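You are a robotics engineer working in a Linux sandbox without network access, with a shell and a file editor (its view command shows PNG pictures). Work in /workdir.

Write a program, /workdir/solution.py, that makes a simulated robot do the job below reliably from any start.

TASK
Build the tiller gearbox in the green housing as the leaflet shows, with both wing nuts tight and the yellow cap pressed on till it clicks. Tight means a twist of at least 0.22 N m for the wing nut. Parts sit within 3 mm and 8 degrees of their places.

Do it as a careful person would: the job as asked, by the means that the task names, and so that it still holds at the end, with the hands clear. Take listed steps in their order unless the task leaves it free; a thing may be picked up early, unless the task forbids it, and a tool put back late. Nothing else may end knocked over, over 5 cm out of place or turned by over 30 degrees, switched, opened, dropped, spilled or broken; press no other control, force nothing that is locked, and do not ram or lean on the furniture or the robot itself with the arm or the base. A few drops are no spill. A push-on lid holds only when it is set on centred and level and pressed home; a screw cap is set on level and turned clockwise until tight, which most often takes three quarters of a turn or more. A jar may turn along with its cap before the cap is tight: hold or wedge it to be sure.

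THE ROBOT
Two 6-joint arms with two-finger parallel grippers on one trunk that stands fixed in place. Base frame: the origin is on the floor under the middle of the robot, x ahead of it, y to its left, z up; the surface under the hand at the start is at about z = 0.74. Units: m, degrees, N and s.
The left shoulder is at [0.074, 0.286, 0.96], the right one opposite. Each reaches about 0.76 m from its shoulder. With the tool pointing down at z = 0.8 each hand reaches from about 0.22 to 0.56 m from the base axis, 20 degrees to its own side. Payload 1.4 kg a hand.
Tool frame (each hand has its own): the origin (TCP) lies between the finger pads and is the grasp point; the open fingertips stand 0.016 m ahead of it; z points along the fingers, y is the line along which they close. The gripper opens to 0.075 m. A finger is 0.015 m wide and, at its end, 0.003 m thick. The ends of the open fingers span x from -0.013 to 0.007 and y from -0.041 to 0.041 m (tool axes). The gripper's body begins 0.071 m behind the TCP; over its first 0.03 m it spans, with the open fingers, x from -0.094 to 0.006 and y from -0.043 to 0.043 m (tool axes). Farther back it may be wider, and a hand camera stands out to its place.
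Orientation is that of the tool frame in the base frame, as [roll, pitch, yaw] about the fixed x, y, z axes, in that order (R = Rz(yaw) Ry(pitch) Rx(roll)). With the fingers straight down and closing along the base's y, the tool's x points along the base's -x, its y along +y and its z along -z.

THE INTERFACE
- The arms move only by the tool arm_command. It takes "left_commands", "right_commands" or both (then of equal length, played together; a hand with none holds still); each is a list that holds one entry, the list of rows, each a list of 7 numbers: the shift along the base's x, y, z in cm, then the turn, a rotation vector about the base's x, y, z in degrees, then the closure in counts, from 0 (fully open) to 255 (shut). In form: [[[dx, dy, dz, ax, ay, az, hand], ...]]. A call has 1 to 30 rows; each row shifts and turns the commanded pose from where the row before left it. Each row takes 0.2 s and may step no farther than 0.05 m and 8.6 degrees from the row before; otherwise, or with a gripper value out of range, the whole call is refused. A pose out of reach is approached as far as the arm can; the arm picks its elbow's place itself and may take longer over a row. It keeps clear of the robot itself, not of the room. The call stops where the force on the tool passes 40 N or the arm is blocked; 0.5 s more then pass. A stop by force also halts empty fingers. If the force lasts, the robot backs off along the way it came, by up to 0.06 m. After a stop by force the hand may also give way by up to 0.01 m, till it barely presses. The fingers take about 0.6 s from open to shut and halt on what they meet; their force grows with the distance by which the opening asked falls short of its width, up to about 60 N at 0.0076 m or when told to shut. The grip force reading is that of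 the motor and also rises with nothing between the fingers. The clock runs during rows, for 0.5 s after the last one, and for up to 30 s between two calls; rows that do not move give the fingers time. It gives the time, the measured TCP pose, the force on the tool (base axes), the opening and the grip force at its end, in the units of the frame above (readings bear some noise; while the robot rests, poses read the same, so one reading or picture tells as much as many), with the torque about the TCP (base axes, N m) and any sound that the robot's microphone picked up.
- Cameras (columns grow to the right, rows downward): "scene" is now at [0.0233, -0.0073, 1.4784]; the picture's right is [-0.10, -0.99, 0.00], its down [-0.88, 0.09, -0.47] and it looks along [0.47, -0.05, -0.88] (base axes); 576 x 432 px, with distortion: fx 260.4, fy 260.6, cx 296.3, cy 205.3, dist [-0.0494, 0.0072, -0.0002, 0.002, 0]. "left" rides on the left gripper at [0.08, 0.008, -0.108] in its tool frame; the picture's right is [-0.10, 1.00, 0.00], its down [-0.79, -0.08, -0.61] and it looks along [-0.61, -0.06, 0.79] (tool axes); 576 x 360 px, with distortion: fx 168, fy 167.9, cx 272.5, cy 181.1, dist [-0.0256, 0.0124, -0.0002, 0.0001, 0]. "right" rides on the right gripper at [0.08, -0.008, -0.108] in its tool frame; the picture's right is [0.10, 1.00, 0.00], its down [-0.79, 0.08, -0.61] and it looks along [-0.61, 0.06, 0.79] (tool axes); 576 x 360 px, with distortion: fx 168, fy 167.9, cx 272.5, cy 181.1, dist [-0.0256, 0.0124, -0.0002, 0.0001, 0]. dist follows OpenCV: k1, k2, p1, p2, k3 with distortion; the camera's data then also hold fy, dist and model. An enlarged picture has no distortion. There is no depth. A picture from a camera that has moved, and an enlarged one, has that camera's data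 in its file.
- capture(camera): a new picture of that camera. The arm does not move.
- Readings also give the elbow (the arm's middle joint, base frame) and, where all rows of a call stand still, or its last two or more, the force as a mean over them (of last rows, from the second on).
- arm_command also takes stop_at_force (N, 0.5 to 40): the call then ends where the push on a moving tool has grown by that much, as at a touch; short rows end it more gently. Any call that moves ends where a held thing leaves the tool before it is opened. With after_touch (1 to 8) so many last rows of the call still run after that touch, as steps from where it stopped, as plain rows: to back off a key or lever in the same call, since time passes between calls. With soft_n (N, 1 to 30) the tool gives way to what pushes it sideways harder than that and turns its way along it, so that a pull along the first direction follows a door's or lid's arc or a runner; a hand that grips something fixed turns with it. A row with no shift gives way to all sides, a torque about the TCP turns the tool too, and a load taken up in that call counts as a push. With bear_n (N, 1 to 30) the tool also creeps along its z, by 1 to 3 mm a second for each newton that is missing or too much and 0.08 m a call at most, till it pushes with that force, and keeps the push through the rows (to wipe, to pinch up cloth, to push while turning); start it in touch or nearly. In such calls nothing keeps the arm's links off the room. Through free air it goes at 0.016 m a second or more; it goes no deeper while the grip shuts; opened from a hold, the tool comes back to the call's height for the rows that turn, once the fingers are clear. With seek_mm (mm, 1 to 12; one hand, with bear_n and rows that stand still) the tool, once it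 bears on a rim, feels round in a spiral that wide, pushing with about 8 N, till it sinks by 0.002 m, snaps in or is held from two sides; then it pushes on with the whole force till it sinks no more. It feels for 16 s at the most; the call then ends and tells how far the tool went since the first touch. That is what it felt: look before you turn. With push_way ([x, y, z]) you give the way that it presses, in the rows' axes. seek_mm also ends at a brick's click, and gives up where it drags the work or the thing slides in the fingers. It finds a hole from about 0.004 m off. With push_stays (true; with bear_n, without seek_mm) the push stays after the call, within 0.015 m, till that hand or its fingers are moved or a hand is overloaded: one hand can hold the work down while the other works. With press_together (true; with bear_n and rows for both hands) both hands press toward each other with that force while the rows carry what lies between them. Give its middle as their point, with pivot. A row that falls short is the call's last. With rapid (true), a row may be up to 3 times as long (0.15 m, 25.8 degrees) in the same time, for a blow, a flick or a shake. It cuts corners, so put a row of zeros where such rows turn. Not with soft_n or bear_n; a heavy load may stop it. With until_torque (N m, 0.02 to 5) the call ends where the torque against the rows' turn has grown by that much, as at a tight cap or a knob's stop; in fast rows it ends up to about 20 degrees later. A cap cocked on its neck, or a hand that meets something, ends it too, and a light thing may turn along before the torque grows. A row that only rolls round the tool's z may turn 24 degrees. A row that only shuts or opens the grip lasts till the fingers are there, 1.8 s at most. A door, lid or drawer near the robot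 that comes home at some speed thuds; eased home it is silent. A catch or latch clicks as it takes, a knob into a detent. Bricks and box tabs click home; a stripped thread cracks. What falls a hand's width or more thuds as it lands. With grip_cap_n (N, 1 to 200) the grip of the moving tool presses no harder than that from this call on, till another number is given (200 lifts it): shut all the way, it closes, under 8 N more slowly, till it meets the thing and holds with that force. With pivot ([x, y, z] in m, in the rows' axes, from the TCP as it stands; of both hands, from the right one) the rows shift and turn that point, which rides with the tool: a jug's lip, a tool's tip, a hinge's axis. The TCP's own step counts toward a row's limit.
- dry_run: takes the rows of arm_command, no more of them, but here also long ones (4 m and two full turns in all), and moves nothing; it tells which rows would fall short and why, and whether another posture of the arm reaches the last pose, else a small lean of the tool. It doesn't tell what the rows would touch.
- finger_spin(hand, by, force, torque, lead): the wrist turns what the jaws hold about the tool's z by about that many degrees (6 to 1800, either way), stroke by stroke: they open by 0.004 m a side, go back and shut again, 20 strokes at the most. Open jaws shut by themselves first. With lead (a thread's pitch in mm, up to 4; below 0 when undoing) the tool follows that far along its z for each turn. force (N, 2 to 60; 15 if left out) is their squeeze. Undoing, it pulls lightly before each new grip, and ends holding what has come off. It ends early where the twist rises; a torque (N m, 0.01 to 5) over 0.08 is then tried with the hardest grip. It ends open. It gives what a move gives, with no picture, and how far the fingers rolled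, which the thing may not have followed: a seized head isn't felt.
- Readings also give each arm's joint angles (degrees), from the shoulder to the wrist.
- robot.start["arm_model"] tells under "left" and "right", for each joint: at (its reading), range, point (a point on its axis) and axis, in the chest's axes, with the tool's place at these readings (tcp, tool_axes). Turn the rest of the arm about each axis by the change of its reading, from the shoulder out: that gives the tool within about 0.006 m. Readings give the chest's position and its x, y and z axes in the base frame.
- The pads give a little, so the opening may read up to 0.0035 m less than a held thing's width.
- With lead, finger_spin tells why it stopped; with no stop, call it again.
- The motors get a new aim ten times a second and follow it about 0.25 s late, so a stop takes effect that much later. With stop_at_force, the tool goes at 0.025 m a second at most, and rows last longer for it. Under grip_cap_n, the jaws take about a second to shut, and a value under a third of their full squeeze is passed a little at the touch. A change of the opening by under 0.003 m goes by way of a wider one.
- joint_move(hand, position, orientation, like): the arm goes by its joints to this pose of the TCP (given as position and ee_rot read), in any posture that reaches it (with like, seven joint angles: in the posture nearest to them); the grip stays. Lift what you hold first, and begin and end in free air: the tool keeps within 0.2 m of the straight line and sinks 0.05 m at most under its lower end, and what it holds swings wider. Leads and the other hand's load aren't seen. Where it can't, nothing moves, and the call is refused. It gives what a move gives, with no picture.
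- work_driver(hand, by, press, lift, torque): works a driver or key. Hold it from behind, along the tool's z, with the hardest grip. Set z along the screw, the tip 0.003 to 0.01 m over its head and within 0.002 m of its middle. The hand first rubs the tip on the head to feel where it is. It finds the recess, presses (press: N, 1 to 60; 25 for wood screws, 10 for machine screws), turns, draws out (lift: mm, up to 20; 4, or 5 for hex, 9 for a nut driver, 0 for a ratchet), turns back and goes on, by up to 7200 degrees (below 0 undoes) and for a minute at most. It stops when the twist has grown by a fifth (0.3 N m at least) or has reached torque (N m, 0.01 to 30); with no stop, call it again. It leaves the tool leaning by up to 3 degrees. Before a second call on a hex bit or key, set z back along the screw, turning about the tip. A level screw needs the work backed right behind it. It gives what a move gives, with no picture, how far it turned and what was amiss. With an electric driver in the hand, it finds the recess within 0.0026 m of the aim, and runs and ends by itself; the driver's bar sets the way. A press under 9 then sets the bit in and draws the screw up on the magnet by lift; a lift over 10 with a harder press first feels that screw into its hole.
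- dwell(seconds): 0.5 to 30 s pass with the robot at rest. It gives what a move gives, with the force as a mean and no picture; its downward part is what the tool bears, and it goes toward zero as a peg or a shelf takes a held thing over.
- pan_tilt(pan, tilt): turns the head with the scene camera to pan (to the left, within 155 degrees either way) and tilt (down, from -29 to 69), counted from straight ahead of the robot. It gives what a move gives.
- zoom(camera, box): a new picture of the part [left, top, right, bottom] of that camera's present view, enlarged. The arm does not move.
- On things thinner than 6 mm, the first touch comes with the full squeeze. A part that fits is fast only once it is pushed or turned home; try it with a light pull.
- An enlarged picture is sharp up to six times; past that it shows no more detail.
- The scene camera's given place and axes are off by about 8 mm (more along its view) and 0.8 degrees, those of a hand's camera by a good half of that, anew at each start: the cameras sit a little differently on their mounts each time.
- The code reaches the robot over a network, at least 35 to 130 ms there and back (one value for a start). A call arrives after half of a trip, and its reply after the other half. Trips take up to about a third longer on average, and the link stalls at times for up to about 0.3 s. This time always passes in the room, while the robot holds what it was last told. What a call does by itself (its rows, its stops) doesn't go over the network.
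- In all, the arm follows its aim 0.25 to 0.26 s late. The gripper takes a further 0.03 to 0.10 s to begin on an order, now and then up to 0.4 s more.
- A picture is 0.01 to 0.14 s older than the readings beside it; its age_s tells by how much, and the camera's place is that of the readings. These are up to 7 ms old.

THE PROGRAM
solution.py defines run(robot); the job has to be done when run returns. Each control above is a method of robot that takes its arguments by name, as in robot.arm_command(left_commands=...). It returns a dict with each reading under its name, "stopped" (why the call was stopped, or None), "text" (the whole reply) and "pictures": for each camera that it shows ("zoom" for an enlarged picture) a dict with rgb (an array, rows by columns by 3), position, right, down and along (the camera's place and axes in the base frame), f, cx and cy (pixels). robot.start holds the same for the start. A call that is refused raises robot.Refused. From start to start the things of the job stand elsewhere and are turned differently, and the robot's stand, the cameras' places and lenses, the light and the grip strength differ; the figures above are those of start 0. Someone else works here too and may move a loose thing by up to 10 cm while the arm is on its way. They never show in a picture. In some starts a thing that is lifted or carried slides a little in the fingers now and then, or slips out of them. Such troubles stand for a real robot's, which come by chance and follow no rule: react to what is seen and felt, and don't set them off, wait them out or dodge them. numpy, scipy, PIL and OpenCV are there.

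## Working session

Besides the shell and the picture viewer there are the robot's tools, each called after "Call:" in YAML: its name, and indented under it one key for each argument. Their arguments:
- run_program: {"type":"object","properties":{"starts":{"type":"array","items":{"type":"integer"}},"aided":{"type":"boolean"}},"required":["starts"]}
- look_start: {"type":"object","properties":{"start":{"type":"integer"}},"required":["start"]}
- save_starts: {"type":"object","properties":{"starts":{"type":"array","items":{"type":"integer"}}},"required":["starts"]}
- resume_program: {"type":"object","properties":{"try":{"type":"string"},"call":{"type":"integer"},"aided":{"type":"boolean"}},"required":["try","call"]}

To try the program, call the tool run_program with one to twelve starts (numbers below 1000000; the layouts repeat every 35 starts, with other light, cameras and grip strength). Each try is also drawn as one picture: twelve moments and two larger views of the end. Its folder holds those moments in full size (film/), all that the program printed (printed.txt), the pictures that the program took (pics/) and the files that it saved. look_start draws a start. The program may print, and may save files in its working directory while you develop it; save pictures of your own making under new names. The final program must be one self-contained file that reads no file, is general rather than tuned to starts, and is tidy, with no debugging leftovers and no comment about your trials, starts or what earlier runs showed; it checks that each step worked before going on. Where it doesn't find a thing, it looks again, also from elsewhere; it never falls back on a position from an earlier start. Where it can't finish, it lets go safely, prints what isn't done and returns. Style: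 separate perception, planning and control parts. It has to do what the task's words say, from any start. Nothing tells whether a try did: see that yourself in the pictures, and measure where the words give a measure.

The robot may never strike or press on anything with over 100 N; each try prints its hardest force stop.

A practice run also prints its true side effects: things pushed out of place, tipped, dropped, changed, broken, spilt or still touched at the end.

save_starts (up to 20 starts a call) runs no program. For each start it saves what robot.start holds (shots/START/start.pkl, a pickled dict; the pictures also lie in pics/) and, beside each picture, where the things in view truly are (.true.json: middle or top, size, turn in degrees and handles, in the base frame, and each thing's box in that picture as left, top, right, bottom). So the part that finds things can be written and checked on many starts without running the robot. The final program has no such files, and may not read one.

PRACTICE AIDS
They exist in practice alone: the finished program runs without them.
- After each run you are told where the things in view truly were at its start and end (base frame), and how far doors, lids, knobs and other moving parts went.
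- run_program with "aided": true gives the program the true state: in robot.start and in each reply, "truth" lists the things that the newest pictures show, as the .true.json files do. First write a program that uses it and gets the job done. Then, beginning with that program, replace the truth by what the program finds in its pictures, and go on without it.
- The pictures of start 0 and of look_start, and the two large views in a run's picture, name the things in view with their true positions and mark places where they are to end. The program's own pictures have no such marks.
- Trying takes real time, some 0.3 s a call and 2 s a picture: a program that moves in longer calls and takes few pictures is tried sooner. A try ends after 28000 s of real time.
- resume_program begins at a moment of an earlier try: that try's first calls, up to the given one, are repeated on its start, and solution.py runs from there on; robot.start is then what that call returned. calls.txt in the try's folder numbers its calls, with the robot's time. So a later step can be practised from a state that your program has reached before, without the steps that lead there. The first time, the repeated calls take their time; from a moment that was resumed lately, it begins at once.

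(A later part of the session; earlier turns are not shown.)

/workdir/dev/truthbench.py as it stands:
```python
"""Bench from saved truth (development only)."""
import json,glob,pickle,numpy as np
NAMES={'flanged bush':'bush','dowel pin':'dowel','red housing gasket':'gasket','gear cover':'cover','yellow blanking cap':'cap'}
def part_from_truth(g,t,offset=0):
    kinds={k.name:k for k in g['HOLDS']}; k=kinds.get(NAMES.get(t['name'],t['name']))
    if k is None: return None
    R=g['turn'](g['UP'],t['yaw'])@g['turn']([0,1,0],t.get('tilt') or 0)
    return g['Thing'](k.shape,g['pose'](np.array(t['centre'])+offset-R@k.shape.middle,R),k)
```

```bash
cd /workdir; cat src/a_geometry.py src/b_solids.py src/c_parts.py
```

```text
"""Assemble the tiller gearbox with a two-armed robot.

The program has five parts: geometry, the shapes of the things, perception, planning and control.
Lengths are in metres and poses are 4 x 4 matrices, unless a name says otherwise.
"""
import functools
import itertools

import cv2
import numpy as np
from scipy import ndimage
from scipy.optimize import least_squares
from scipy.spatial import ConvexHull
from scipy.spatial.transform import Rotation

# ======================================================================================
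# Geometry
# ======================================================================================

MM = 0.001
TABLE_Z = 0.74
UP = np.array([0.0, 0.0, 1.0])


def unit(v):
    return np.asarray(v, float) / max(np.linalg.norm(v), 1e-12)


def pose(position=(0, 0, 0), rotation=None):
    T = np.eye(4)
    T[:3, 3] = position
    if rotation is not None:
        T[:3, :3] = rotation
    return T


def rot(vector):
    """Rotation matrix of a rotation vector in radians."""
    return cv2.Rodrigues(np.asarray(vector, float))[0]


def turn(axis, degrees):
    return rot(unit(axis) * np.radians(degrees))


def rotvec(R):
    return Rotation.from_matrix(R).as_rotvec()


def inv(T):
    return pose(-T[:3, :3].T @ T[:3, 3], T[:3, :3].T)


def apply(T, points):
    return np.asarray(points, float) @ T[:3, :3].T + T[:3, 3]


def shifted(T, shift):
    return pose(T[:3, 3] + shift, T[:3, :3])


def turned_about(T, point, R):
    """The pose T after the rotation R about a point."""
    return pose(point + R @ (T[:3, 3] - point), R @ T[:3, :3])


def swing(a, b):
    """The smallest rotation that takes direction a to direction b."""
    a, b = unit(a), unit(b)
    axis = np.cross(a, b)
    if np.linalg.norm(axis) < 1e-9:
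        axis = np.cross(a, [1.0, 0, 0] if abs(a[0]) < 0.9 else [0, 1.0, 0])
    return rot(unit(axis) * np.arccos(np.clip(a @ b, -1, 1)))


def angle_between(a, b):
    return np.degrees(np.arccos(np.clip(unit(a) @ unit(b), -1, 1)))


def heading(v):
    return np.degrees(np.arctan2(v[1], v[0]))


def wrap(degrees, period=360.0):
    return (degrees + period / 2) % period - period / 2


def difference(A, B):
    """The shift and the rotation vector that take pose B to pose A."""
    return np.r_[A[:3, 3] - B[:3, 3], rotvec(A[:3, :3] @ B[:3, :3].T)]


def stepped(T, step):
    return pose(T[:3, 3] + step[:3], rot(step[3:]) @ T[:3, :3])


def gap(A, B):
    """Distance and angle (degrees) between two poses."""
    step = difference(A, B)
    return np.linalg.norm(step[:3]), np.degrees(np.linalg.norm(step[3:]))


def blend(A, B, share):
    return stepped(A, share * difference(B, A))


def spun(degrees):
    return pose(rotation=turn(UP, degrees))


def spin_between(T, reference):
    """The turn about its own z that brings a pose nearest to another."""
    R = T[:3, :3].T @ reference[:3, :3]
    return np.degrees(np.arctan2(R[1, 0] - R[0, 1], R[0, 0] + R[1, 1]))


def backed(tools, distance):
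    """Tool poses drawn back along the fingers."""
    return tools @ pose((0, 0, -distance))


def raised(poses, height):
    return pose(UP * height) @ poses


def spread(poses, points):
    """The same points at each of several poses."""
    return points @ np.swapaxes(poses[..., :3, :3], -1, -2) + poses[..., None, :3, 3]


def tool_rotation(yaw, pitch=0.0, side=0.0):
    """Fingers down with the camera behind the heading yaw; pitch swings the fingertips away from the camera."""
    return turn(UP, yaw) @ turn([0, 1, 0], -pitch) @ turn([1, 0, 0], side) @ np.diag([-1.0, 1.0, -1.0])


# ======================================================================================
# Shapes of the things
# ======================================================================================

class Solid:
    """An upright prism: all points from `bore` to `r` away from a centred rectangle. Given in mm.

    `edges` names the edges that show in pictures: t and b the outer rims at top and bottom, i and j the
    inner ones, s the outline of the side; T and B are rims that show only as part of the outline.
    """

    def __init__(self, r, z0, z1, at=(0, 0), half=(0, 0), bore=0.0, edges="tbis"):
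        self.r, self.z0, self.z1, self.bore = r * MM, z0 * MM, z1 * MM, bore * MM
        self.at, self.half = np.array(at) * MM, np.array(half) * MM
        self.edges = edges if bore else edges.replace("i", "")

    def radial(self, xy):
        d = np.maximum(np.abs(xy - self.at) - self.half, 0)
        return np.hypot(d[..., 0], d[..., 1])

    def distance(self, points):
        """Distance of points from the solid; not above zero inside."""
        radial = self.radial(points[..., :2])
        across = np.maximum(radial - self.r, self.bore - radial) if self.bore else radial - self.r
        along = np.maximum(points[..., 2] - self.z1, self.z0 - points[..., 2])
        return np.where((across > 0) & (along > 0), np.hypot(across, along), np.maximum(across, along))

    def hides(self, points, eye, skin=0.15 * MM):
        """Whether the solid lies between the eye and each point."""
        ray = eye - points
        rise = np.where(np.abs(ray[:, 2]) < 1e-9, 1e-9, ray[:, 2])
        a, b = (self.z0 + skin - points[:, 2]) / rise, (self.z1 - skin - points[:, 2]) / rise
        first, last = np.maximum(np.minimum(a, b), 0), np.minimum(np.maximum(a, b), 1)
        flat = ray[:, :2]
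        nearest = ((self.at - points[:, :2]) * flat).sum(1) / np.maximum((flat * flat).sum(1), 1e-12)
        steps = np.linspace(0, 1, 8 if self.half.any() else 2)
        t = np.c_[first[:, None] + (last - first)[:, None] * steps, np.clip(nearest, first, last)]
        radial = self.radial(points[:, None, :2] + t[..., None] * flat[:, None])
        through = radial.min(1) < self.r - skin
        if self.bore:
            through &= radial.max(1) > self.bore + skin
        return (first < last) & through

    def rim(self, radius, z, step):
        """Points and tangents all round at one radius and height."""
        hx, hy = self.half
        n_arc = 0 if radius < 0.6 * MM else max(3, int(radius * np.pi / 2 / step))
        n_x, n_y = int(2 * hx / step), int(2 * hy / step)
        points, tangents = [], []
        for k, (sx, sy) in enumerate(((1, 1), (-1, 1), (-1, -1), (1, -1))):
            a = (k + (np.arange(n_arc) + 0.5) / max(n_arc, 1)) * np.pi / 2
            points.append(np.c_[sx * hx + radius * np.cos(a), sy * hy + radius * np.sin(a)])
            tangents.append(np.c_[-np.sin(a), np.cos(a)])
            n = n_x if k % 2 == 0 else n_y
            s = (np.arange(n) + 0.5) / max(n, 1) * 2 - 1
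            if k % 2 == 0:
                points.append(np.c_[s * hx, np.full(n, sy * (hy + radius))])
            else:
                points.append(np.c_[np.full(n, sx * (hx + radius)), s * hy])
            tangents.append(np.tile([-sy, 0] if k % 2 == 0 else [0, sx], (n, 1)))
        points, tangents = np.vstack(points) + self.at, np.vstack(tangents)
        return np.c_[points, np.full(len(points), z)], np.c_[tangents, np.zeros(len(points))]

    def outline(self, eye, step):
        """Points on the two lines where the side of a round solid turns away from the eye."""
        to_eye = eye[:2] - self.at
        distance = np.linalg.norm(to_eye)
        if distance < 1.2 * self.r or self.half.any():
            return np.zeros((0, 3))
        a = np.arctan2(to_eye[1], to_eye[0]) + np.array([1, -1]) * np.arccos(self.r / distance)
        n = max(1, int((self.z1 - self.z0) / step))
        z = self.z0 + (np.arange(n) + 0.5) / n * (self.z1 - self.z0)
        xy = self.at + self.r * np.c_[np.cos(a), np.sin(a)]
        return np.c_[np.repeat(xy, n, 0), np.tile(z, 2)]


def plate_edges(outline, frame, thickness, across=()):
    """Edges of a flat plate in mm, each as start, end and the normals of the two faces that meet there.

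    The outline runs anticlockwise in the frame's xy plane; `across` lists corners whose cross edge shows.
    """
    corners = np.c_[outline, np.zeros(len(outline))]
    sides = np.diff(corners, axis=0)
    normals = np.cross(sides, UP) / np.linalg.norm(sides, axis=1, keepdims=True)
    edges = []
    for a, b, normal in zip(corners, corners[1:], normals):
        edges += [(a, b, normal, -UP), (a + UP * thickness, b + UP * thickness, normal, UP)]
    edges += [(corners[k], corners[k] + UP * thickness, normals[k - 1], normals[k]) for k in across]
    return [(apply(frame, a), apply(frame, b), frame[:3, :3] @ m, frame[:3, :3] @ n) for a, b, m, n in edges]


class Shape:
    """A rigid thing made of solids, with the edges that a camera sees of it."""

    def __init__(self, solids, step=1.5, lines=()):
        self.solids, self.step = solids, step * MM
        rows = [np.zeros((0, 13))]
        for s in solids:
            for key in s.edges.replace("s", ""):
                at_top = key in "tTi"
                p, t = s.rim(s.bore if key in "ij" else s.r, s.z1 if at_top else s.z0, self.step)
                face = np.tile(UP if at_top else -UP, (len(p), 1))
                free = np.ones(len(p), bool)
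                for other in solids:
                    if other is not s:
                        free &= other.distance(p - face * 0.3 * MM) > -0.1 * MM
                side = np.cross(t, UP) * (-1 if key in "ij" else 1)
                rows.append(np.c_[p, t, side, face, np.full(len(p), key.isupper())][free])
        for a, b, first, second in lines:
            n = max(1, int(np.linalg.norm(b - a) / step))
            p = (a + (np.arange(n)[:, None] + 0.5) / n * (b - a)) * MM
            rows.append(np.c_[p, np.tile(np.r_[unit(b - a), first, second, 0], (n, 1))])
        rows = np.vstack(rows)
        self.points, self.tangents, self.faces = rows[:, :3], rows[:, 3:6], rows[:, 6:12].reshape(-1, 2, 3)
        self.outline_only = rows[:, 12] > 0
        self.bottom, self.top = min(s.z0 for s in solids), max(s.z1 for s in solids)
        self.middle = np.array([0, 0, (self.bottom + self.top) / 2])
        self.extent = np.max([np.abs(s.at) + s.half + s.r for s in solids], axis=0)
        self.radius = max(np.linalg.norm(np.abs(s.at) + s.half) + s.r for s in solids)
        self.reach = np.hypot(self.radius, (self.top - self.bottom) / 2)
        self.balls = np.array([(*s.at, (s.z0 + s.z1) / 2, np.hypot(np.linalg.norm(s.half) + s.r, (s.z1 - s.z0) / 2))
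                               for s in solids])

    def distance(self, points):
        return np.min([s.distance(points) for s in self.solids], axis=0)

    def hides(self, points, eye, skin=0.15 * MM):
        hidden = np.zeros(len(points), bool)
        if len(points):
            middle = points.mean(0)
            spread, sight = np.linalg.norm(points - middle, axis=1).max(), eye - middle
            offsets = self.balls[:, :3] - middle
            aside = np.linalg.norm(offsets - np.clip(offsets @ sight / (sight @ sight), 0, 1)[:, None] * sight, axis=1)
            for k in np.flatnonzero(aside < spread + self.balls[:, 3]):
                hidden[~hidden] = self.solids[k].hides(points[~hidden], eye, skin)
        return hidden

    def edges(self, eye):
        """Points and tangents of the edges seen from an eye, all in the shape's own frame."""
        facing = (np.einsum("nij,nj->ni", self.faces, eye - self.points) > 0).sum(1)
        shown = (facing == 1) | ((facing == 2) & ~self.outline_only)
        sides = np.vstack([np.zeros((0, 3))] + [s.outline(eye, self.step) for s in self.solids if "s" in s.edges])
        points = np.vstack([self.points[shown], sides])
        tangents = np.vstack([self.tangents[shown], np.tile(UP, (len(sides), 1))])
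        seen = ~self.hides(points, eye)
        return points[seen], tangents[seen]

    def skin(self, step=4 * MM):
        """Points spread over the outer surface."""
        return np.vstack([s.rim(s.r, z, step)[0] for s in self.solids
                          for z in np.linspace(s.z0, s.z1, 2 + int((s.z1 - s.z0) / step))])


class Group:
    """Posed shapes that stay together. Only those in `drawn` give edges; all of them hide what is behind them."""

    def __init__(self, drawn, others=()):
        self.drawn, self.members = drawn, [*drawn, *others]
        self.middle, self.reach = drawn[0][0].middle, drawn[0][0].reach

    def edges(self, eye):
        found = []
        for shape, T in self.drawn:
            points, tangents = shape.edges(apply(inv(T), eye))
            points, tangents = apply(T, points), tangents @ T[:3, :3].T
            for other, place in self.members:
                if place is not T:
                    seen = ~other.hides(apply(inv(place), points), apply(inv(place), eye))
                    points, tangents = points[seen], tangents[seen]
            found.append((points, tangents))
        return tuple(map(np.vstack, zip(*found)))


# The housing's frame lies on the table under its middle, with x from the input shaft to the output shaft.
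PLATE_Z, BOSS_Z, RIM_Z, STUD_Z = 7.9, 27.9, 44.2, 77.9
SHAFT_X = (-50.05, -8.05, 37.95)
STUD_X, DOWEL_Y = 96.0, 55.0
RIM_HALF, RIM_R, RIM_BORE = (47.8, 9.8), 39.1, 30.2
GASKET_THICKNESS = 1.5
BOARD_Z = 9.0


def lugs(z0, z1, stud_bore, dowel_bore, edges):
    solids = []
    for s in (1, -1):
        solids += [Solid(9.8, z0, z1, (s * STUD_X, 0), bore=stud_bore, edges=edges),
                   Solid(9.8, z0, z1, (0, s * DOWEL_Y), bore=dowel_bore, edges=edges),
                   Solid(0.2, z0, z1, (s * 88, 0), (3, 9.6), edges=""),
                   Solid(0.2, z0, z1, (0, s * 47.5), (9.6, 1.8), edges="")]
    return solids


def housing_shape():
    solids = [Solid(RIM_R, 34.4, RIM_Z, half=RIM_HALF, bore=RIM_BORE, edges="tbij"),
              Solid(RIM_R - 3, PLATE_Z, 34.4, half=RIM_HALF, bore=RIM_BORE, edges=""),
              Solid(0.5, 0, PLATE_Z, half=(121.2, 69.0), edges="t")]
    solids += [Solid(13.45, 13, BOSS_Z, (x, 0), bore=9.45, edges="ti") for x in SHAFT_X]
    for s in (1, -1):
        solids += [Solid(3.95, RIM_Z, STUD_Z - 1.5, (s * STUD_X, 0), edges="s"),
                   Solid(2.9, RIM_Z, STUD_Z, (s * STUD_X, 0), edges="t"),
                   Solid(8.9, PLATE_Z, 34.4, (s * STUD_X, 0), edges=""),
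                   Solid(8.9, PLATE_Z, 34.4, (0, s * DOWEL_Y), edges="")]
        solids += [Solid(5.4, PLATE_Z, 12, (s * 111, y), edges="t") for y in (59, -59)]
    return Shape(solids + lugs(34.4, RIM_Z, 0, 5.25, "tbi"), 2.5)


def gasket_shape():
    band = Solid(RIM_R, 0, GASKET_THICKNESS, half=RIM_HALF, bore=RIM_BORE, edges="ti")
    return Shape([band] + lugs(0, GASKET_THICKNESS, 4.5, 5.4, "ti"), 2.0)


def cover_shape():
    solids = [Solid(RIM_R, 0, 5.4, half=RIM_HALF, edges="tb"),
              Solid(34.4, 5.4, 23.1, half=(47.4, 9.35), edges="t"),
              Solid(13.8, 23.1, 43, (SHAFT_X[1], 0), bore=6.55)]
    solids += [Solid(11.4, 23.1, 28.2, (x, 0), bore=6.45, edges="tbi") for x in SHAFT_X[::2]]
    for s in (1, -1):
        solids += [Solid(9.35, 0, 23.2, (s * STUD_X, 0), bore=4.5),
                   Solid(9.8, 0, 5.4, (0, s * DOWEL_Y), bore=5.4, edges="tbi")]
    return Shape(solids, 2.0)


def teeth(count, z0, z1):
    """The edges of a gear's teeth; the first tooth points along x."""
    root, tip = count - 2.8, count + 1.6
    outline = [(turn(UP, 360 * k / count) @ [x, y, 0])[:2] for k in range(count)
               for x, y in ((root, -1.8), (tip, -0.45), (tip, 0.45), (root, 1.8))]
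    return plate_edges(outline + outline[:1], pose((0, 0, z0)), z1 - z0, range(1, 4 * count, 4))


def gear_shape(height, wheels, hub=(), toothed=0):
    """A shaft with wheels given as teeth, bottom and top. The teeth of one wheel are drawn, or all wheels plain."""
    solids = [Solid(5.95, 3.5, height - 3.5, edges="sT"), Solid(3.9, 0, height, edges="tb"),
              Solid(5.95, wheels[-1][2], wheels[-1][2] + 1, edges="b")]
    solids += [Solid(count + 0.6, z0, z1, edges="tbs" if toothed is None else "") for count, z0, z1 in wheels]
    return Shape(solids + list(hub), 1.5, () if toothed is None else teeth(*wheels[toothed]))


def nut_shape():
    wing = [(8, 3.2), (12.1, 4.3), (18.6, 12.7), (17.5, 19), (12, 19), (6.8, 10.9)]
    lines = []
    for angle in (0, 180):
        lines += plate_edges(wing, pose(rotation=turn(UP, angle)) @ pose((0, 1.75, 0), turn([1, 0, 0], 90)), 3.5, (3, 4))
    wings = [Solid(0.1, z0, z1, (s * x, 0), (half, 1.6), edges="") for s in (1, -1)
             for x, half, z0, z1 in ((10, 2.5, 5, 13), (14.8, 2.6, 11.5, 18.9))]
    return Shape([Solid(8, 0, 10.9, bore=4.3)] + wings, 0.8, lines)


def screwed_plate(x, y):
    screws = [Solid(3.7, BOARD_Z, BOARD_Z + 1, (a * (x - 7), b * (y - 7)), edges="t") for a in (1, -1) for b in (1, -1)]
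    return [Solid(0.5, 0, BOARD_Z, half=(x - 0.5, y - 0.5), edges="t")] + screws


def board_shape():
    sleeves = [Solid(13, BOARD_Z, 29, (x, 90.5), bore=6.7) for x in (-95, -15, 85)]
    sleeves += [Solid(12, BOARD_Z, 17, (x, -4.8), bore=5.7) for x in (10, 70)]
    return Shape(screwed_plate(124.7, 134.8) + sleeves, 2.5)


def rack_shape():
    rails = [Solid(0.2, BOARD_Z, 17, (x, 0), (4.3, 59.5), edges="t") for x in (-45, 45)]
    return Shape(screwed_plate(80, 64.8) + rails, 2.5)


HOUSING, BOARD, RACK = housing_shape(), board_shape(), rack_shape()
LEAFLET = Shape([Solid(0.5, -4, 0, half=(209.5, 148), edges="t")], 5)
ROBOT = Shape([Solid(1, 105, 130, half=(155, 445))] + [Solid(60, 130, 270, (60, y)) for y in (300, -300)], 50)


class Kind:
    """A kind of part. Its frame has z along its axis and its origin at the end that is down in the gearbox.

    period: the turn about the axis after which it looks the same, 0 if it is round. tilts: how its axis
    can lean when it rests other than upright. plain: a shape without teeth, to search coarse pictures with.
    """

    def __init__(self, name, count, shape, colour, period=0, tilts=(), plain=None, sure=0.6):
        self.name, self.count, self.shape, self.colour = name, count, shape, colour
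        self.period, self.tilts, self.plain, self.sure = period, tilts, plain or shape, sure
        self.skin = shape.skin(3 * MM)


def gear_kind(name, tilts, *measures):
    return Kind(name, 1, gear_shape(*measures), "steel", 360 / measures[1][0][0], tilts, gear_shape(*measures, toothed=None))


DOUBLE_WHEELS = [(30, 20, 30), (14, 30, 44)]
BUSH = Kind("bush", 3, Shape([Solid(12.48, 21, 21.5, bore=7.5, edges="ti"), Solid(12.9, 20.3, 21, bore=7, edges="t"),
                              Solid(12.88, 13.9, 20.3, bore=6.32, edges="bis"), Solid(8.9, 1.2, 13.9, bore=6.32, edges="bs"),
                              Solid(8.0, 0.1, 1.2, bore=6.4, edges="j")], 1.0), "brass", tilts=(180, 76, 25))
PINION = gear_kind("input pinion", (66, 99, 80), 81, [(12, 20, 30.2)])
DOUBLE = gear_kind("double gear", (53, 36, 127, 20, 70), 65, DOUBLE_WHEELS)
OUTPUT = gear_kind("output gear", (60, 45, 122, 25, 75), 89, [(32, 34, 44)], [Solid(10, 20, 34, edges="bs")])
DOUBLE_TOP = gear_shape(65, DOUBLE_WHEELS, toothed=1)
DOWEL = Kind("dowel", 2, Shape([Solid(4.97, 2, 22, edges="sTB"), Solid(3.58, 0.1, 23.9, edges="tb")], 0.7), "steel", tilts=(90, 60))
GASKET = Kind("gasket", 1, gasket_shape(), "red", 180)
COVER = Kind("cover", 1, cover_shape(), "green", 360)
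NUT = Kind("wing nut", 2, nut_shape(), "steel", 180, tilts=(180, 110, 30))
CAP = Kind("cap", 1, Shape([Solid(16.9, 0.3, 10.5, edges="tbs"), Solid(16.2, 10.5, 11.2, edges="t")], 1.0), "yellow", tilts=(22,))
SMALL_KINDS = (CAP, BUSH, OUTPUT, DOUBLE, PINION, NUT, DOWEL)
```

```bash
cd /workdir; cat src/c_robot.py src/c_seats.py src/f_kinematics.py
```

```text
# The gripper in the tool's frame, in mm. Sections are given as z, the least x, and the finger's thickness.
TIP_Z, FRONT_X, FULL_OPENING = 16.0, 6.5, 75.2
FINGER = np.array([(TIP_Z, -5.0, 3.0), (-9, -28.5, 7.3), (-38, -58, 20.0), (-50, -94, 24.0), (-62, -94, 24.0)])
FINGER_OUTLINE = np.array([[(6.3, 3.62, 11.5), (6.3, 6.98, -8)], [(6.3, 8.24, -13), (6.3, 13.17, -25)],
                           [(3, 0.1, 16), (-4, 0.1, 16)], [(-8, 0.1, 12.58), (-18, 0.1, 1.58)],
                           [(6.45, 0.6, 15.5), (6.72, 2.6, 15.5)]])
HAND_BOXES = (((-94, -43, -95), (6.5, 43, -62)), ((-75, -31, -200), (-13, 31, -95)),
              ((68, -24, -137), (106, 24, -99)), ((-13, -14, -128), (68, 14, -116)))


class Gripper:
    """The fingers at one opening, with the hand behind them."""

    middle, reach = np.zeros(3), 0.13

    def __init__(self, opening):
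        self.inner = opening / MM / 2
        self.corners = [np.vstack([self.section(z, side) for z in ends]) * MM
                        for side in (1, -1) for ends in zip(FINGER[:, 0], FINGER[1:, 0])]
        self.corners.append(np.array(list(itertools.product(*zip(*HAND_BOXES[0])))) * MM)
        self.pieces = [ConvexHull(corners).equations for corners in self.corners]

    def section(self, z, side):
        """The four corners of a finger at one depth: front inner, front outer, back outer, back inner."""
        back, thickness = (np.interp(-z, -FINGER[:, 0], FINGER[:, k]) for k in (1, 2))
        inner, outer = side * self.inner, side * (self.inner + thickness)
        return np.array([(FRONT_X, inner, z), (FRONT_X, outer, z), (back, outer, z), (back, inner, z)])

    def hides(self, points, eye, skin=-0.5 * MM):
        hidden = np.zeros(len(points), bool)
        for planes in self.pieces:
            start, slope = points @ planes[:, :3].T + planes[:, 3] + skin, (eye - points) @ planes[:, :3].T
            t = -start / np.where(np.abs(slope) < 1e-12, 1e-12, slope)
            hidden |= np.where(slope < 0, t, 0).max(1).clip(0) < np.where(slope >= 0, t, 1).min(1)
        return hidden

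    def edges(self, eye):
        """The outline of the open fingers' ends as the hand camera sees it."""
        lines = [(line + [0, self.inner, 0]) * [1, side, 1] for side in (1, -1) for line in FINGER_OUTLINE]
        points = [np.linspace(a, b, 2 + int(np.linalg.norm(b - a) / 0.5)) for a, b in lines]
        return np.vstack(points) * MM, np.vstack([np.tile(unit(p[-1] - p[0]), (len(p), 1)) for p in points])

    def probes(self):
        """Points all over the surface, and the room that each one needs for the gaps between them."""
        rings = []
        for side in (1, -1):
            for z in (TIP_Z, 13, 10, 6, 2, -3, -8, -14, -21, -29, -38, -50, -62):
                rings.append(ring(self.section(z, side), 3.5 + (TIP_Z - z) * 0.12))
        for low, high in HAND_BOXES:
            for z in np.linspace(low[2], high[2], 2 + (high[2] - low[2]) // 30):
                rings.append(ring([(low[0], low[1], z), (high[0], low[1], z), (high[0], high[1], z), (low[0], high[1], z)], 16))
        points = np.vstack(rings)
        return points * MM, np.clip((TIP_Z - points[:, 2]) * 0.07, 0, 7) * MM


def ring(corners, step):
    corners = np.asarray(corners, float)
    return np.vstack([np.linspace(a, b, 1 + int(np.linalg.norm(b - a) / step), endpoint=False)
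                      for a, b in zip(corners, np.roll(corners, -1, 0))])


class Hold:
    """A place where the fingers can take a part, in mm. They close square to the z of `axes` in the part's frame.

    at: the point between the pads. depth and across: how far behind the fingertips, and how far toward the
    camera, that point lies. spins: the headings that the hand may have about that z; any, if None.
    """

    def __init__(self, at, width, depth, across=-0.5, spins=None, cost=0.0, pitches=(-180, 180), axes=np.eye(3)):
        self.at, self.width, self.spins, self.cost = np.array(at) * MM, width * MM, spins, cost
        self.pad, self.pitches, self.axes = np.array([across, 0, TIP_Z - depth]) * MM, pitches, axes

    def grips(self, spins, pitches):
        """The tool's pose in the part's frame for each spin and pitch."""
        about = np.array([pose(self.at, self.axes @ turn(UP, spin)) for spin in spins])
        return about[:, None] @ np.array([pose(rotation=tool_rotation(0, pitch)) for pitch in pitches]) @ pose(-self.pad)


def tip_holds(z, width, cost=0.0, **limits):
    """Holds at the very ends of the fingers: in the middle, and at either corner for a pitched hand."""
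    return [Hold((0, 0, z), width, depth, across, cost=cost + extra, **limits)
            for depth, across, extra in ((3.5, 0, 0), (3, 3.5, 0.4), (2.5, -3.5, 0.4))]


HOLDS = {
    BUSH: tip_holds(18, 25.6) + tip_holds(6, 17.7, 1.0),
    PINION: [Hold((0, 0, 66), 11.9, 10, -3)],
    DOUBLE: [Hold((0, 0, 55), 11.9, 7, -2)] + tip_holds(55, 11.9, 0.6)[1:],
    OUTPUT: [Hold((0, 0, 73), 11.9, 10, -3)],
    DOWEL: tip_holds(18, 10) + tip_holds(12, 23.8, 1.0, spins=(0, 180), axes=turn([1, 0, 0], 90))[:1],
    GASKET: [Hold((x, y, 0.7), 8.9, 3.5, spins=(0, 180)) for x in (-28, -21, 21, 28) for y in (44.45, -44.45)],
    COVER: [Hold((SHAFT_X[1], 0, 35), 27.6, 7, -2)],
    NUT: tip_holds(6.5, 16, spins=(0, 180))[:2] + tip_holds(6.5, 37.2, 1.5, spins=(90, 270), pitches=(-15, 45))[:1],
    CAP: tip_holds(6.5, 34),
}


class Seat:
    """Where a part belongs, in the housing's frame in mm.

    entry: the height of the part's origin at which it first meets the gearbox. drop: how far above its seat it
    may be let go. spins: the turns about its axis that it may have there; any, if None.
    """

    def __init__(self, name, kind, at, entry, drop, spins=None):
        self.name, self.kind, self.spins = name, kind, spins
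        self.T, self.travel, self.drop = pose(np.array(at) * MM), (entry - at[2]) * MM, drop * MM


COVER_Z = RIM_Z + GASKET_THICKNESS - 0.3
SEATS = [Seat(name + " bush", BUSH, (x, 0, 15.3), 28.5, 4) for name, x in zip(("input", "middle", "output"), SHAFT_X)]
SEATS += [Seat(kind.name, kind, (x, 0, 17.3), 37, 2.5) for kind, x in zip((PINION, DOUBLE, OUTPUT), SHAFT_X)]
SEATS += [Seat(name + " dowel", DOWEL, (0, y, 34.5), RIM_Z, 3.5) for name, y in (("far", DOWEL_Y), ("near", -DOWEL_Y))]
SEATS += [Seat("gasket", GASKET, (0, 0, RIM_Z), STUD_Z, 6, (0, 180)), Seat("cover", COVER, (0, 0, COVER_Z), 88, 2.5, (0,))]
SEATS += [Seat(name + " wing nut", NUT, (x, 0, COVER_Z + 23), STUD_Z, 0) for name, x in (("left", -STUD_X), ("right", STUD_X))]
SEATS += [Seat("cap", CAP, (SHAFT_X[1], 0, COVER_Z + 34), COVER_Z + 43, 4.5)]


# ======================================================================================
# Planning: the arm's joints
# ======================================================================================

def turns(axis, radians):
    """Rotation matrices about one axis for an array of angles."""
    K = np.cross(np.eye(3), axis)
    a = np.asarray(radians)[..., None, None]
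    return np.eye(3) + np.sin(a) * K + (1 - np.cos(a)) * K @ K


def signed_angle(axis, a, b):
    """The angle in radians about an axis that brings a nearest to b."""
    return np.arctan2(np.cross(a, b) @ axis, (a * b).sum(-1) - (a @ axis) * (b @ axis))


def undone(R, v):
    return np.einsum("...ji,...j->...i", R, v)


class Kinematics:
    """One arm: a turning base, three parallel hinges, and two wrist joints whose axes cross."""

    JOINTS = [0, 1, 3, 4, 5, 6]

    def __init__(self, model, chest):
        self.at = np.radians(model["at"])[self.JOINTS]
        self.range = np.radians(model["range"])[self.JOINTS]
        self.points = np.array(model["point"])[self.JOINTS] + chest
        self.axes = np.array([unit(model["axis"][k]) for k in self.JOINTS])
        u, _, vt = np.linalg.svd(np.array(model["tool_axes"]).T)
        self.tool = pose(np.array(model["tcp"]) + chest, u @ vt)
        self.base = self.points[0]
        self.wrist = self.points[5] + self.axes[5] * ((self.points[4] - self.points[5]) @ self.axes[5])

    def forward(self, q):
        """The tool's pose for each set of joint angles."""
        q = np.asarray(q)
        T = self.tool
        for k in range(5, -1, -1):
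            step = np.zeros(q.shape[:-1] + (4, 4))
            step[..., :3, :3] = turns(self.axes[k], q[..., k] - self.at[k])
            step[..., :3, 3], step[..., 3, 3] = self.points[k] - step[..., :3, :3] @ self.points[k], 1
            T = step @ T
        return T

    def jacobian(self, q, point):
        """How a point that rides with the tool shifts and turns with each joint."""
        T = self.forward(q)
        return np.array([difference(moved @ inv(T) @ pose(point), pose(point))
                         for moved in self.forward(q + 1e-4 * np.eye(6))]).T / 1e-4

    def inverse(self, T):
        """Joint angles for each pose, with the elbow up; NaN where the arm is too short."""
        T, hinge = np.asarray(T), self.axes[1]
        R = T[..., :3, :3] @ self.tool[:3, :3].T
        wrist = T[..., :3, 3] + R @ (self.wrist - self.tool[:3, 3]) - self.base
        first = signed_angle(self.axes[0], self.wrist - self.base, wrist)
        base_turn = turns(self.axes[0], first)
        wrist, R = undone(base_turn, wrist) + self.base, np.swapaxes(base_turn, -1, -2) @ R
        forward = np.sign(self.axes[5] @ self.tool[:3, 2]) * self.axes[5]
        pitch = signed_angle(hinge, forward, R @ forward)
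        pitch_turn = turns(hinge, pitch)
        R = np.swapaxes(pitch_turn, -1, -2) @ R
        fifth = signed_angle(self.axes[4], forward, R @ forward)
        sixth = signed_angle(self.axes[5], self.axes[4], undone(turns(self.axes[4], fifth), R @ self.axes[4]))
        span = wrist - pitch_turn @ (self.wrist - self.points[3]) - self.points[1]
        upper, fore = self.points[2] - self.points[1], self.points[3] - self.points[2]
        bent = signed_angle(hinge, upper, fore)
        cosine = ((span ** 2).sum(-1) - upper @ upper - fore @ fore) / (2 * np.linalg.norm(upper) * np.linalg.norm(fore))
        elbow = np.sign(bent) * np.arccos(np.where(np.abs(cosine) <= 1, cosine, np.nan)) - bent
        shoulder = signed_angle(hinge, upper + turns(hinge, elbow) @ fore, span)
        q = np.stack([first, shoulder, elbow, pitch - shoulder - elbow, fifth, sixth], -1) + self.at
        middle = self.range.mean(1)
        return middle + wrap(q - middle, 2 * np.pi)

    def slack(self, q):
        """How many degrees the tightest joint is from its end; 2 mm of spare reach count as a degree."""
        upper, fore = self.points[2] - self.points[1], self.points[3] - self.points[2]
        span = np.linalg.norm(upper + turns(self.axes[1], q[..., 2] - self.at[2]) @ fore, axis=-1)
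        spare = (np.linalg.norm(upper) + np.linalg.norm(fore) - span) / (2 * MM)
        joints = np.degrees(np.minimum(q - self.range[:, 0], self.range[:, 1] - q).min(-1))
        return np.nan_to_num(np.minimum(joints, spare), nan=-90)
```

```bash
cd /workdir; cat src/g_planner.py; cat dev/t3.py dev/t7.py
```

```text
# ======================================================================================
# Planning: grips and ways
# ======================================================================================

SPINS, PITCHES = np.arange(0, 360, 15.0), np.arange(-180, 180, 5.0)
BACK_OFF, LIFT, SPARE, NUT_OPENING = 0.035, 0.03, 3.5 * MM, 0.05


@functools.lru_cache(None)
def probes(opening_mm):
    return Gripper(opening_mm * MM).probes()


def hand_room(tools, opening, things, enough=0.012):
    """How far the hand stays from things at each pose."""
    points, room = probes(round(opening / MM))
    return clearance(spread(tools, points), things, room, enough)


@functools.lru_cache(None)
def own_costs(kind, hold):
    """For each pitch, the cost of a hold; infinite where the fingers would strike the part itself."""
    grips = hold.grips((hold.spins or (90,))[:1], PITCHES)[0]
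    room = kind.shape.distance(spread(grips, probes(round(hold.width / MM + 3))[0])).min(-1)
    return np.where((room > 0.6 * MM) & (PITCHES >= hold.pitches[0]) & (PITCHES <= hold.pitches[1]), hold.cost, np.inf)


def on_table(kind, R, spot):
    """The pose of a part that touches the table with its middle over a spot."""
    height = -((kind.skin - kind.shape.middle) @ R[2]).min()
    return pose(np.r_[spot[:2], TABLE_Z + height] - R @ kind.shape.middle, R)


def come_to_rest(kind, T):
    """How a part will lie after it is let go on the table."""
    tilt = min((0, *kind.tilts), key=lambda tilt: abs(tilt - angle_between(T[:3, 2], UP)))
    axis = turn(UP, heading(T[:3, 2])) @ turn([0, 1, 0], tilt) @ UP
    return on_table(kind, swing(T[:3, 2], axis) @ T[:3, :3], apply(T, kind.shape.middle))


class Transfer:
    """One way to move a part: the arm, the hold, the grip in the part's frame and the part's pose at the end.

    stroke: by how many degrees the hand can turn the part clockwise from there. seat: None if it goes to the table.
    """

    def __init__(self, part, arm, hold, grip, goal, cost, stroke):
        self.part, self.arm, self.hold, self.grip, self.goal = part, arm, hold, grip, goal
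        self.cost, self.stroke, self.seat = cost, stroke, None


class Planner:
    """Chooses grips and ways that the arms can reach and that keep clear of all on the bench."""

    def __init__(self, bench, arms):
        self.bench, self.arms = bench, arms

    def others(self, part):
        return [thing for thing in self.bench.things if thing is not part]

    def rate(self, part, tools, opening, rise, drop=0.0, wanted=True):
        """The cost, for each arm, of holding a part with the tool at each pose and rising with it."""
        lean = np.degrees(np.arccos(np.clip(-tools[..., 2, 2], -1, 1)))
        chosen = (lean < 66) & wanted
        tools, costs = tools[chosen], np.full((len(self.arms), *lean.shape), np.inf)
        poses = np.array([tools, backed(tools, BACK_OFF), raised(tools, rise)])
        slack = np.array([arm.kinematics.slack(arm.solve(poses)).min(0) for arm in self.arms])
        rated = np.where(slack > 4, (np.maximum(20 - slack, 0) / 11) ** 2, np.inf)
        reached = np.isfinite(rated).any(0)
        room = hand_room(raised(poses[:, reached], drop), opening, self.others(part), 0.008).min(0) / MM
        rated[:, reached] += np.where(room > 0.4, 3 / (room.clip(0) + 1), np.inf)
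        costs[:, chosen] = rated + (lean[chosen] / 28) ** 2
        return costs

    def transfers(self, part, T, goals, rise=LIFT, drop=0.0, any_spin=False, stroke=0):
        """For each goal that can be reached, the cheapest way to take a part there from the pose T.

        With any_spin the part may end turned about its axis. With a stroke, the open hand must be able to turn that far.
        """
        best = {}
        for hold in HOLDS[part.kind]:
            if hold.cost and any(plan.cost < 3 + hold.cost for plan in best.values()):
                break
            # The first spin keeps the fingers level on a leaning part.
            spins = hold.spins or SPINS + (heading(T[2, :2]) if abs(T[2, 2]) < 0.99 else 0)
            grips, opening, own = hold.grips(spins, PITCHES), hold.width + 2 * SPARE, own_costs(part.kind, hold)
            picks = self.rate(part, T @ grips, opening, LIFT, wanted=np.isfinite(own)) + own
            free = any_spin and hold.axes[2, 2] == 1
            for k, goal in enumerate(goals if np.isfinite(picks).any() else ()):
                if free:
                    places = self.rate(part, goal @ hold.grips(SPINS, PITCHES), NUT_OPENING if stroke else opening,
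                                       rise, drop, np.isfinite(picks).any((0, 1)))
                    places = np.max([np.roll(places, n, axis=1) for n in range(stroke // 15 + 1)], axis=0)
                    totals = picks[:, :, None] + places[:, None]
                else:
                    totals = (picks + self.rate(part, goal @ grips, opening, rise, drop, np.isfinite(picks).any(0)))[:, :, None]
                arm, first, last, pitch = np.unravel_index(totals.argmin(), totals.shape)
                if totals.min() < (best[k].cost if k in best else np.inf):
                    end = goal @ spun(SPINS[last] - spins[first]) if free else goal
                    best[k] = Transfer(part, self.arms[arm], hold, grips[first, pitch], end, totals.min(), stroke)
        return sorted(best.values(), key=lambda plan: plan.cost)

    def to_seat(self, part, T, seat):
        """The best way to take a part from the pose T straight to its seat, or None."""
        goals = [self.bench.housing.T @ seat.T @ spun(spin) for spin in seat.spins or (0,)]
        plans = [plan for stroke in ((180, 90) if seat.kind is NUT else (0,))
                 for plan in self.transfers(part, T, goals, seat.travel + 0.012, seat.drop, seat.spins is None, stroke)]
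        for plan in plans:
            plan.seat, plan.cost = seat, plan.cost + 2 * (plan.stroke == 90)
        return min(plans, key=lambda plan: plan.cost, default=None)

    def free_spots(self, part):
        """A few roomy places on the table that both arms, or one of them, reach with ease."""
        grid = apply(self.bench.housing.T, [(x, y, 0.005) for x in np.arange(-0.45, 0.46, 0.02) for y in np.arange(-0.18, 0.15, 0.02)])
        room = clearance(grid[:, None], self.others(part), enough=0.15, floor=0) - part.shape.extent.min()
        crowding = np.where((room > 0.014) & (grid[:, 0] > 0.2), 0.06 / room.clip(0.01), np.inf)
        strain = np.array([((np.linalg.norm((grid - arm.kinematics.base)[:, :2], axis=1) - 0.33) / 0.1) ** 2 for arm in self.arms])
        spots = []
        for costs in (strain.max(0), *strain, strain.max(0)):
            costs = costs + crowding + sum(9.0 * (np.linalg.norm(grid - spot, axis=1) < 0.07) for spot in spots)
            spots += [grid[costs.argmin()]] if np.isfinite(costs.min()) else []
        return spots

    def to_table(self, part, R, any_spin):
        """Ways to put a part down on a free spot, with the attitude R turned to any heading."""
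        kind, level = part.kind, abs(R[2, 2]) > 0.99
        headings = [0] if level and any_spin else np.arange(0, 360, 30)
        goals = [on_table(kind, turn(UP, angle) @ R, spot) for spot in self.free_spots(part) for angle in headings]
        goals = [T for T in goals if clearance(apply(T, kind.skin), self.others(part), floor=0) > 0.008]
        return self.transfers(part, part.T, goals, any_spin=any_spin)

    def steps_aside(self, part):
        """Ways to put a part down so that it is easier to take: upright, else on its side, else as it lies."""
        kind = part.kind
        if part.tilt < 30:
            yield self.to_table(part, np.eye(3), kind.period < 90)
        if 8 < part.tilt < 130:
            yield self.to_table(part, np.eye(3), True)
        if part.tilt > 130:
            yield self.to_table(part, turn([0, 1, 0], 100), True)
        if part.tilt > 30:
            yield self.to_table(part, come_to_rest(kind, part.T)[:3, :3], False)

    def by_way_of_table(self, part, seat):
        """The best first step for a part that has to be put down on its way, with the cost of the whole way."""
        best = None
        for rank, steps in enumerate(self.steps_aside(part)):
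            for step in steps[:8]:
                then = self.to_seat(part, come_to_rest(part.kind, step.goal), seat)
                step.cost += 2 + then.cost if then else 50 + 20 * rank
                best = step if not best or step.cost < best.cost else best
                if then and then.cost < 5:
                    return best
        return best

    def next_move(self, seat):
        """What to move next so that a seat gets filled: its part, or else something that is in that part's way."""
        parts = [part for part in self.bench.loose if part.kind is seat.kind]
        plans = list(filter(None, (self.to_seat(part, part.T, seat) for part in parts)))
        if all(plan.cost > 9 for plan in plans) and seat.kind is not GASKET:
            plans += filter(None, (self.by_way_of_table(part, seat) for part in parts))
        for part in parts if not plans else ():
            for other in self.bench.loose:
                if other.kind not in (seat.kind, GASKET) and clearance(part.middle[None], [other], enough=0.06, floor=0) < 0.06:
                    plans += next(filter(None, self.steps_aside(other)), [])[:1]
        if not plans:
            raise Trouble("no hand can take the " + seat.kind.name + " to its place")
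        return min(plans, key=lambda plan: plan.cost)

    def opening(self, part, tool, hold):
        """The widest useful opening with which the fingers get round a hold."""
        for spare in (9 * MM, 7 * MM, 5 * MM):
            wide, narrow = (hand_room(tool, hold.width + 2 * s, self.others(part), 0.003) for s in (spare, SPARE))
            if wide > narrow - 0.3 * MM:
                return hold.width + 2 * spare
        return hold.width + 2 * SPARE

    def lifted(self, arm, T, z):
        """Joint angles for the pose T brought up to a height, and drawn toward the shoulder if need be."""
        T = raised(T, max(z - T[2, 3], 0))
        inward = unit((arm.kinematics.base - T[:3, 3]) * [1, 1, 0])
        options = arm.solve(np.array([shifted(T, inward * d) for d in np.arange(0, 0.15, 0.01)]))
        return options[np.argmax(np.minimum(arm.kinematics.slack(options), 5))]

    def route(self, arm, goal, opening, part=None, held=None):
        """Poses that lead the tool to a goal: up, across by the joints, and down. `held` is the part's pose in the hand."""
        start = arm.T
        things = self.others(part) if held is not None else self.bench.things
        best = None
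        for z in min(start[2, 3], goal[2, 3]) + np.arange(0, 0.26, 0.02):
            ends = np.array([self.lifted(arm, T, z) for T in (start, goal)])
            if np.isnan(ends).any():
                continue
            rows = 1 + int(max(np.degrees(np.abs(ends[1] - ends[0])).max() / 6, gap(*arm.true_pose(ends))[0] / 0.03))
            across = arm.true_pose(np.linspace(*ends, 3 * rows + 1))
            room = hand_room(across, opening, things, 0.016).min()
            if held is not None:
                room = min(room, clearance(spread(across @ held, part.kind.skin), things, enough=0.016).min())
            if best is None or room > best[0] + MM:
                best = room, across
            if room > 0.015:
                break
        if best is None or best[0] < 0.002:
            raise Trouble("there is no clear way")
        return [*best[1][::3], goal]
import harness as h, time
from harness import g
globals().update({k:v for k,v in g.items() if not k.startswith('__')})
import truthbench
from devlog import load
import sys,vis
class FakeRobot: pass
def bench_for(s):
    run=f'/workdir/runs/007_start{s}'; L=load(run); r=FakeRobot(); r.start=L[0][3]
    for p in r.start['pictures'].values(): p['rgb']=np.zeros((360,576,3),np.uint8)
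    arms=[Arm(r,x) for x in ('left','right')]
    w=open(run+'/out.txt').read().split('\n')[2].replace('[',' ').replace(']',' ').split()
    H=pose((float(w[1]),float(w[2]),TABLE_Z),turn(UP,float(w[4]))); b=Bench(H)
    b.fixed+=[Thing(BOARD,H@pose((0.2855,-0.015,0))),Thing(RACK,H@pose((-0.3005,-0.119,0))),Thing(ROBOT,pose((0,0,TABLE_Z))),Thing(LEAFLET,H@pose((0,0.22,0))@pose(rotation=turn([1,0,0],62))@pose((0,0.148,0)))]
    b.parts=[p for p in (truthbench.part_from_truth(g,t) for t in L[6][3]['truth']) if p]
    return b,arms
if __name__=='__main__':
  for s in map(int,sys.argv[1:]):
    b,arms=bench_for(s); pl=Planner(b,arms); o=[]; t0=time.time()
    for seat in SEATS:
        for _ in range(4):
            if not [p for p in b.loose if p.kind is seat.kind]: break
            t1=time.time()
            try: t=pl.next_move(seat)
            except Trouble as e: o.append(f'NONE-{seat.name}'); break
            part=t.part; lean=lambda T:np.degrees(np.arccos(-(T@t.grip)[2,2]))
            o.append(f'{part.kind.name[:3]}:{t.arm.side[0]}{t.cost:.1f}/{lean(part.T):.0f}/{lean(t.goal):.0f}'+(f's{t.stroke}h{t.hold.width*1e3:.0f}' if t.stroke else '')+('' if t.seat else f'->{t.goal[:2,3].round(2)}t{angle_between(t.goal[:3,2],UP):.0f}({time.time()-t1:.0f}s)'))
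            if t.seat: part.T,part.seat=b.housing.T@seat.T,seat; break
            part.T=come_to_rest(part.kind,t.goal)
    print(s,b.housing.T[:2,3],f'{time.time()-t0:.0f}s',*o,flush=True)
from t3 import *
for s in (2,5):
  b,arms=bench_for(s); pl=Planner(b,arms)
  part=[p for p in b.loose if p.kind is BUSH and p.tilt>45][0]
  print(part.middle,[x[:2].round(2) for x in pl.free_spots(part)])
  for hold in HOLDS[BUSH]:
    G=hold.grips(SPINS,PITCHES); own=own_costs(BUSH,hold); op=hold.width+2*SPARE
    picks=pl.rate(part,part.T@G,op,LIFT)+own
    rng=lambda m:' '.join(f'{a:.0f}' for a,ok,p,n in zip(PITCHES,m,np.roll(m,1),np.roll(m,-1)) if ok and not(p and n))
    print(hold.at*1e3,hold.pad*1e3,'own',rng(np.isfinite(own)),'| pick',rng(np.isfinite(picks).any((0,1))),end=' | ')
    for tilt in (90,105,76,0):
        m=np.zeros(len(PITCHES),bool)
        for a in range(0,360,30): m|=np.isfinite(pl.rate(part,on_table(BUSH,turn(UP,a)@turn([0,1,0],tilt),pl.free_spots(part)[0])@G[::12],op,LIFT)+own).any((0,1))
        print(tilt,':',rng(m),end=' | ')
    print()
```

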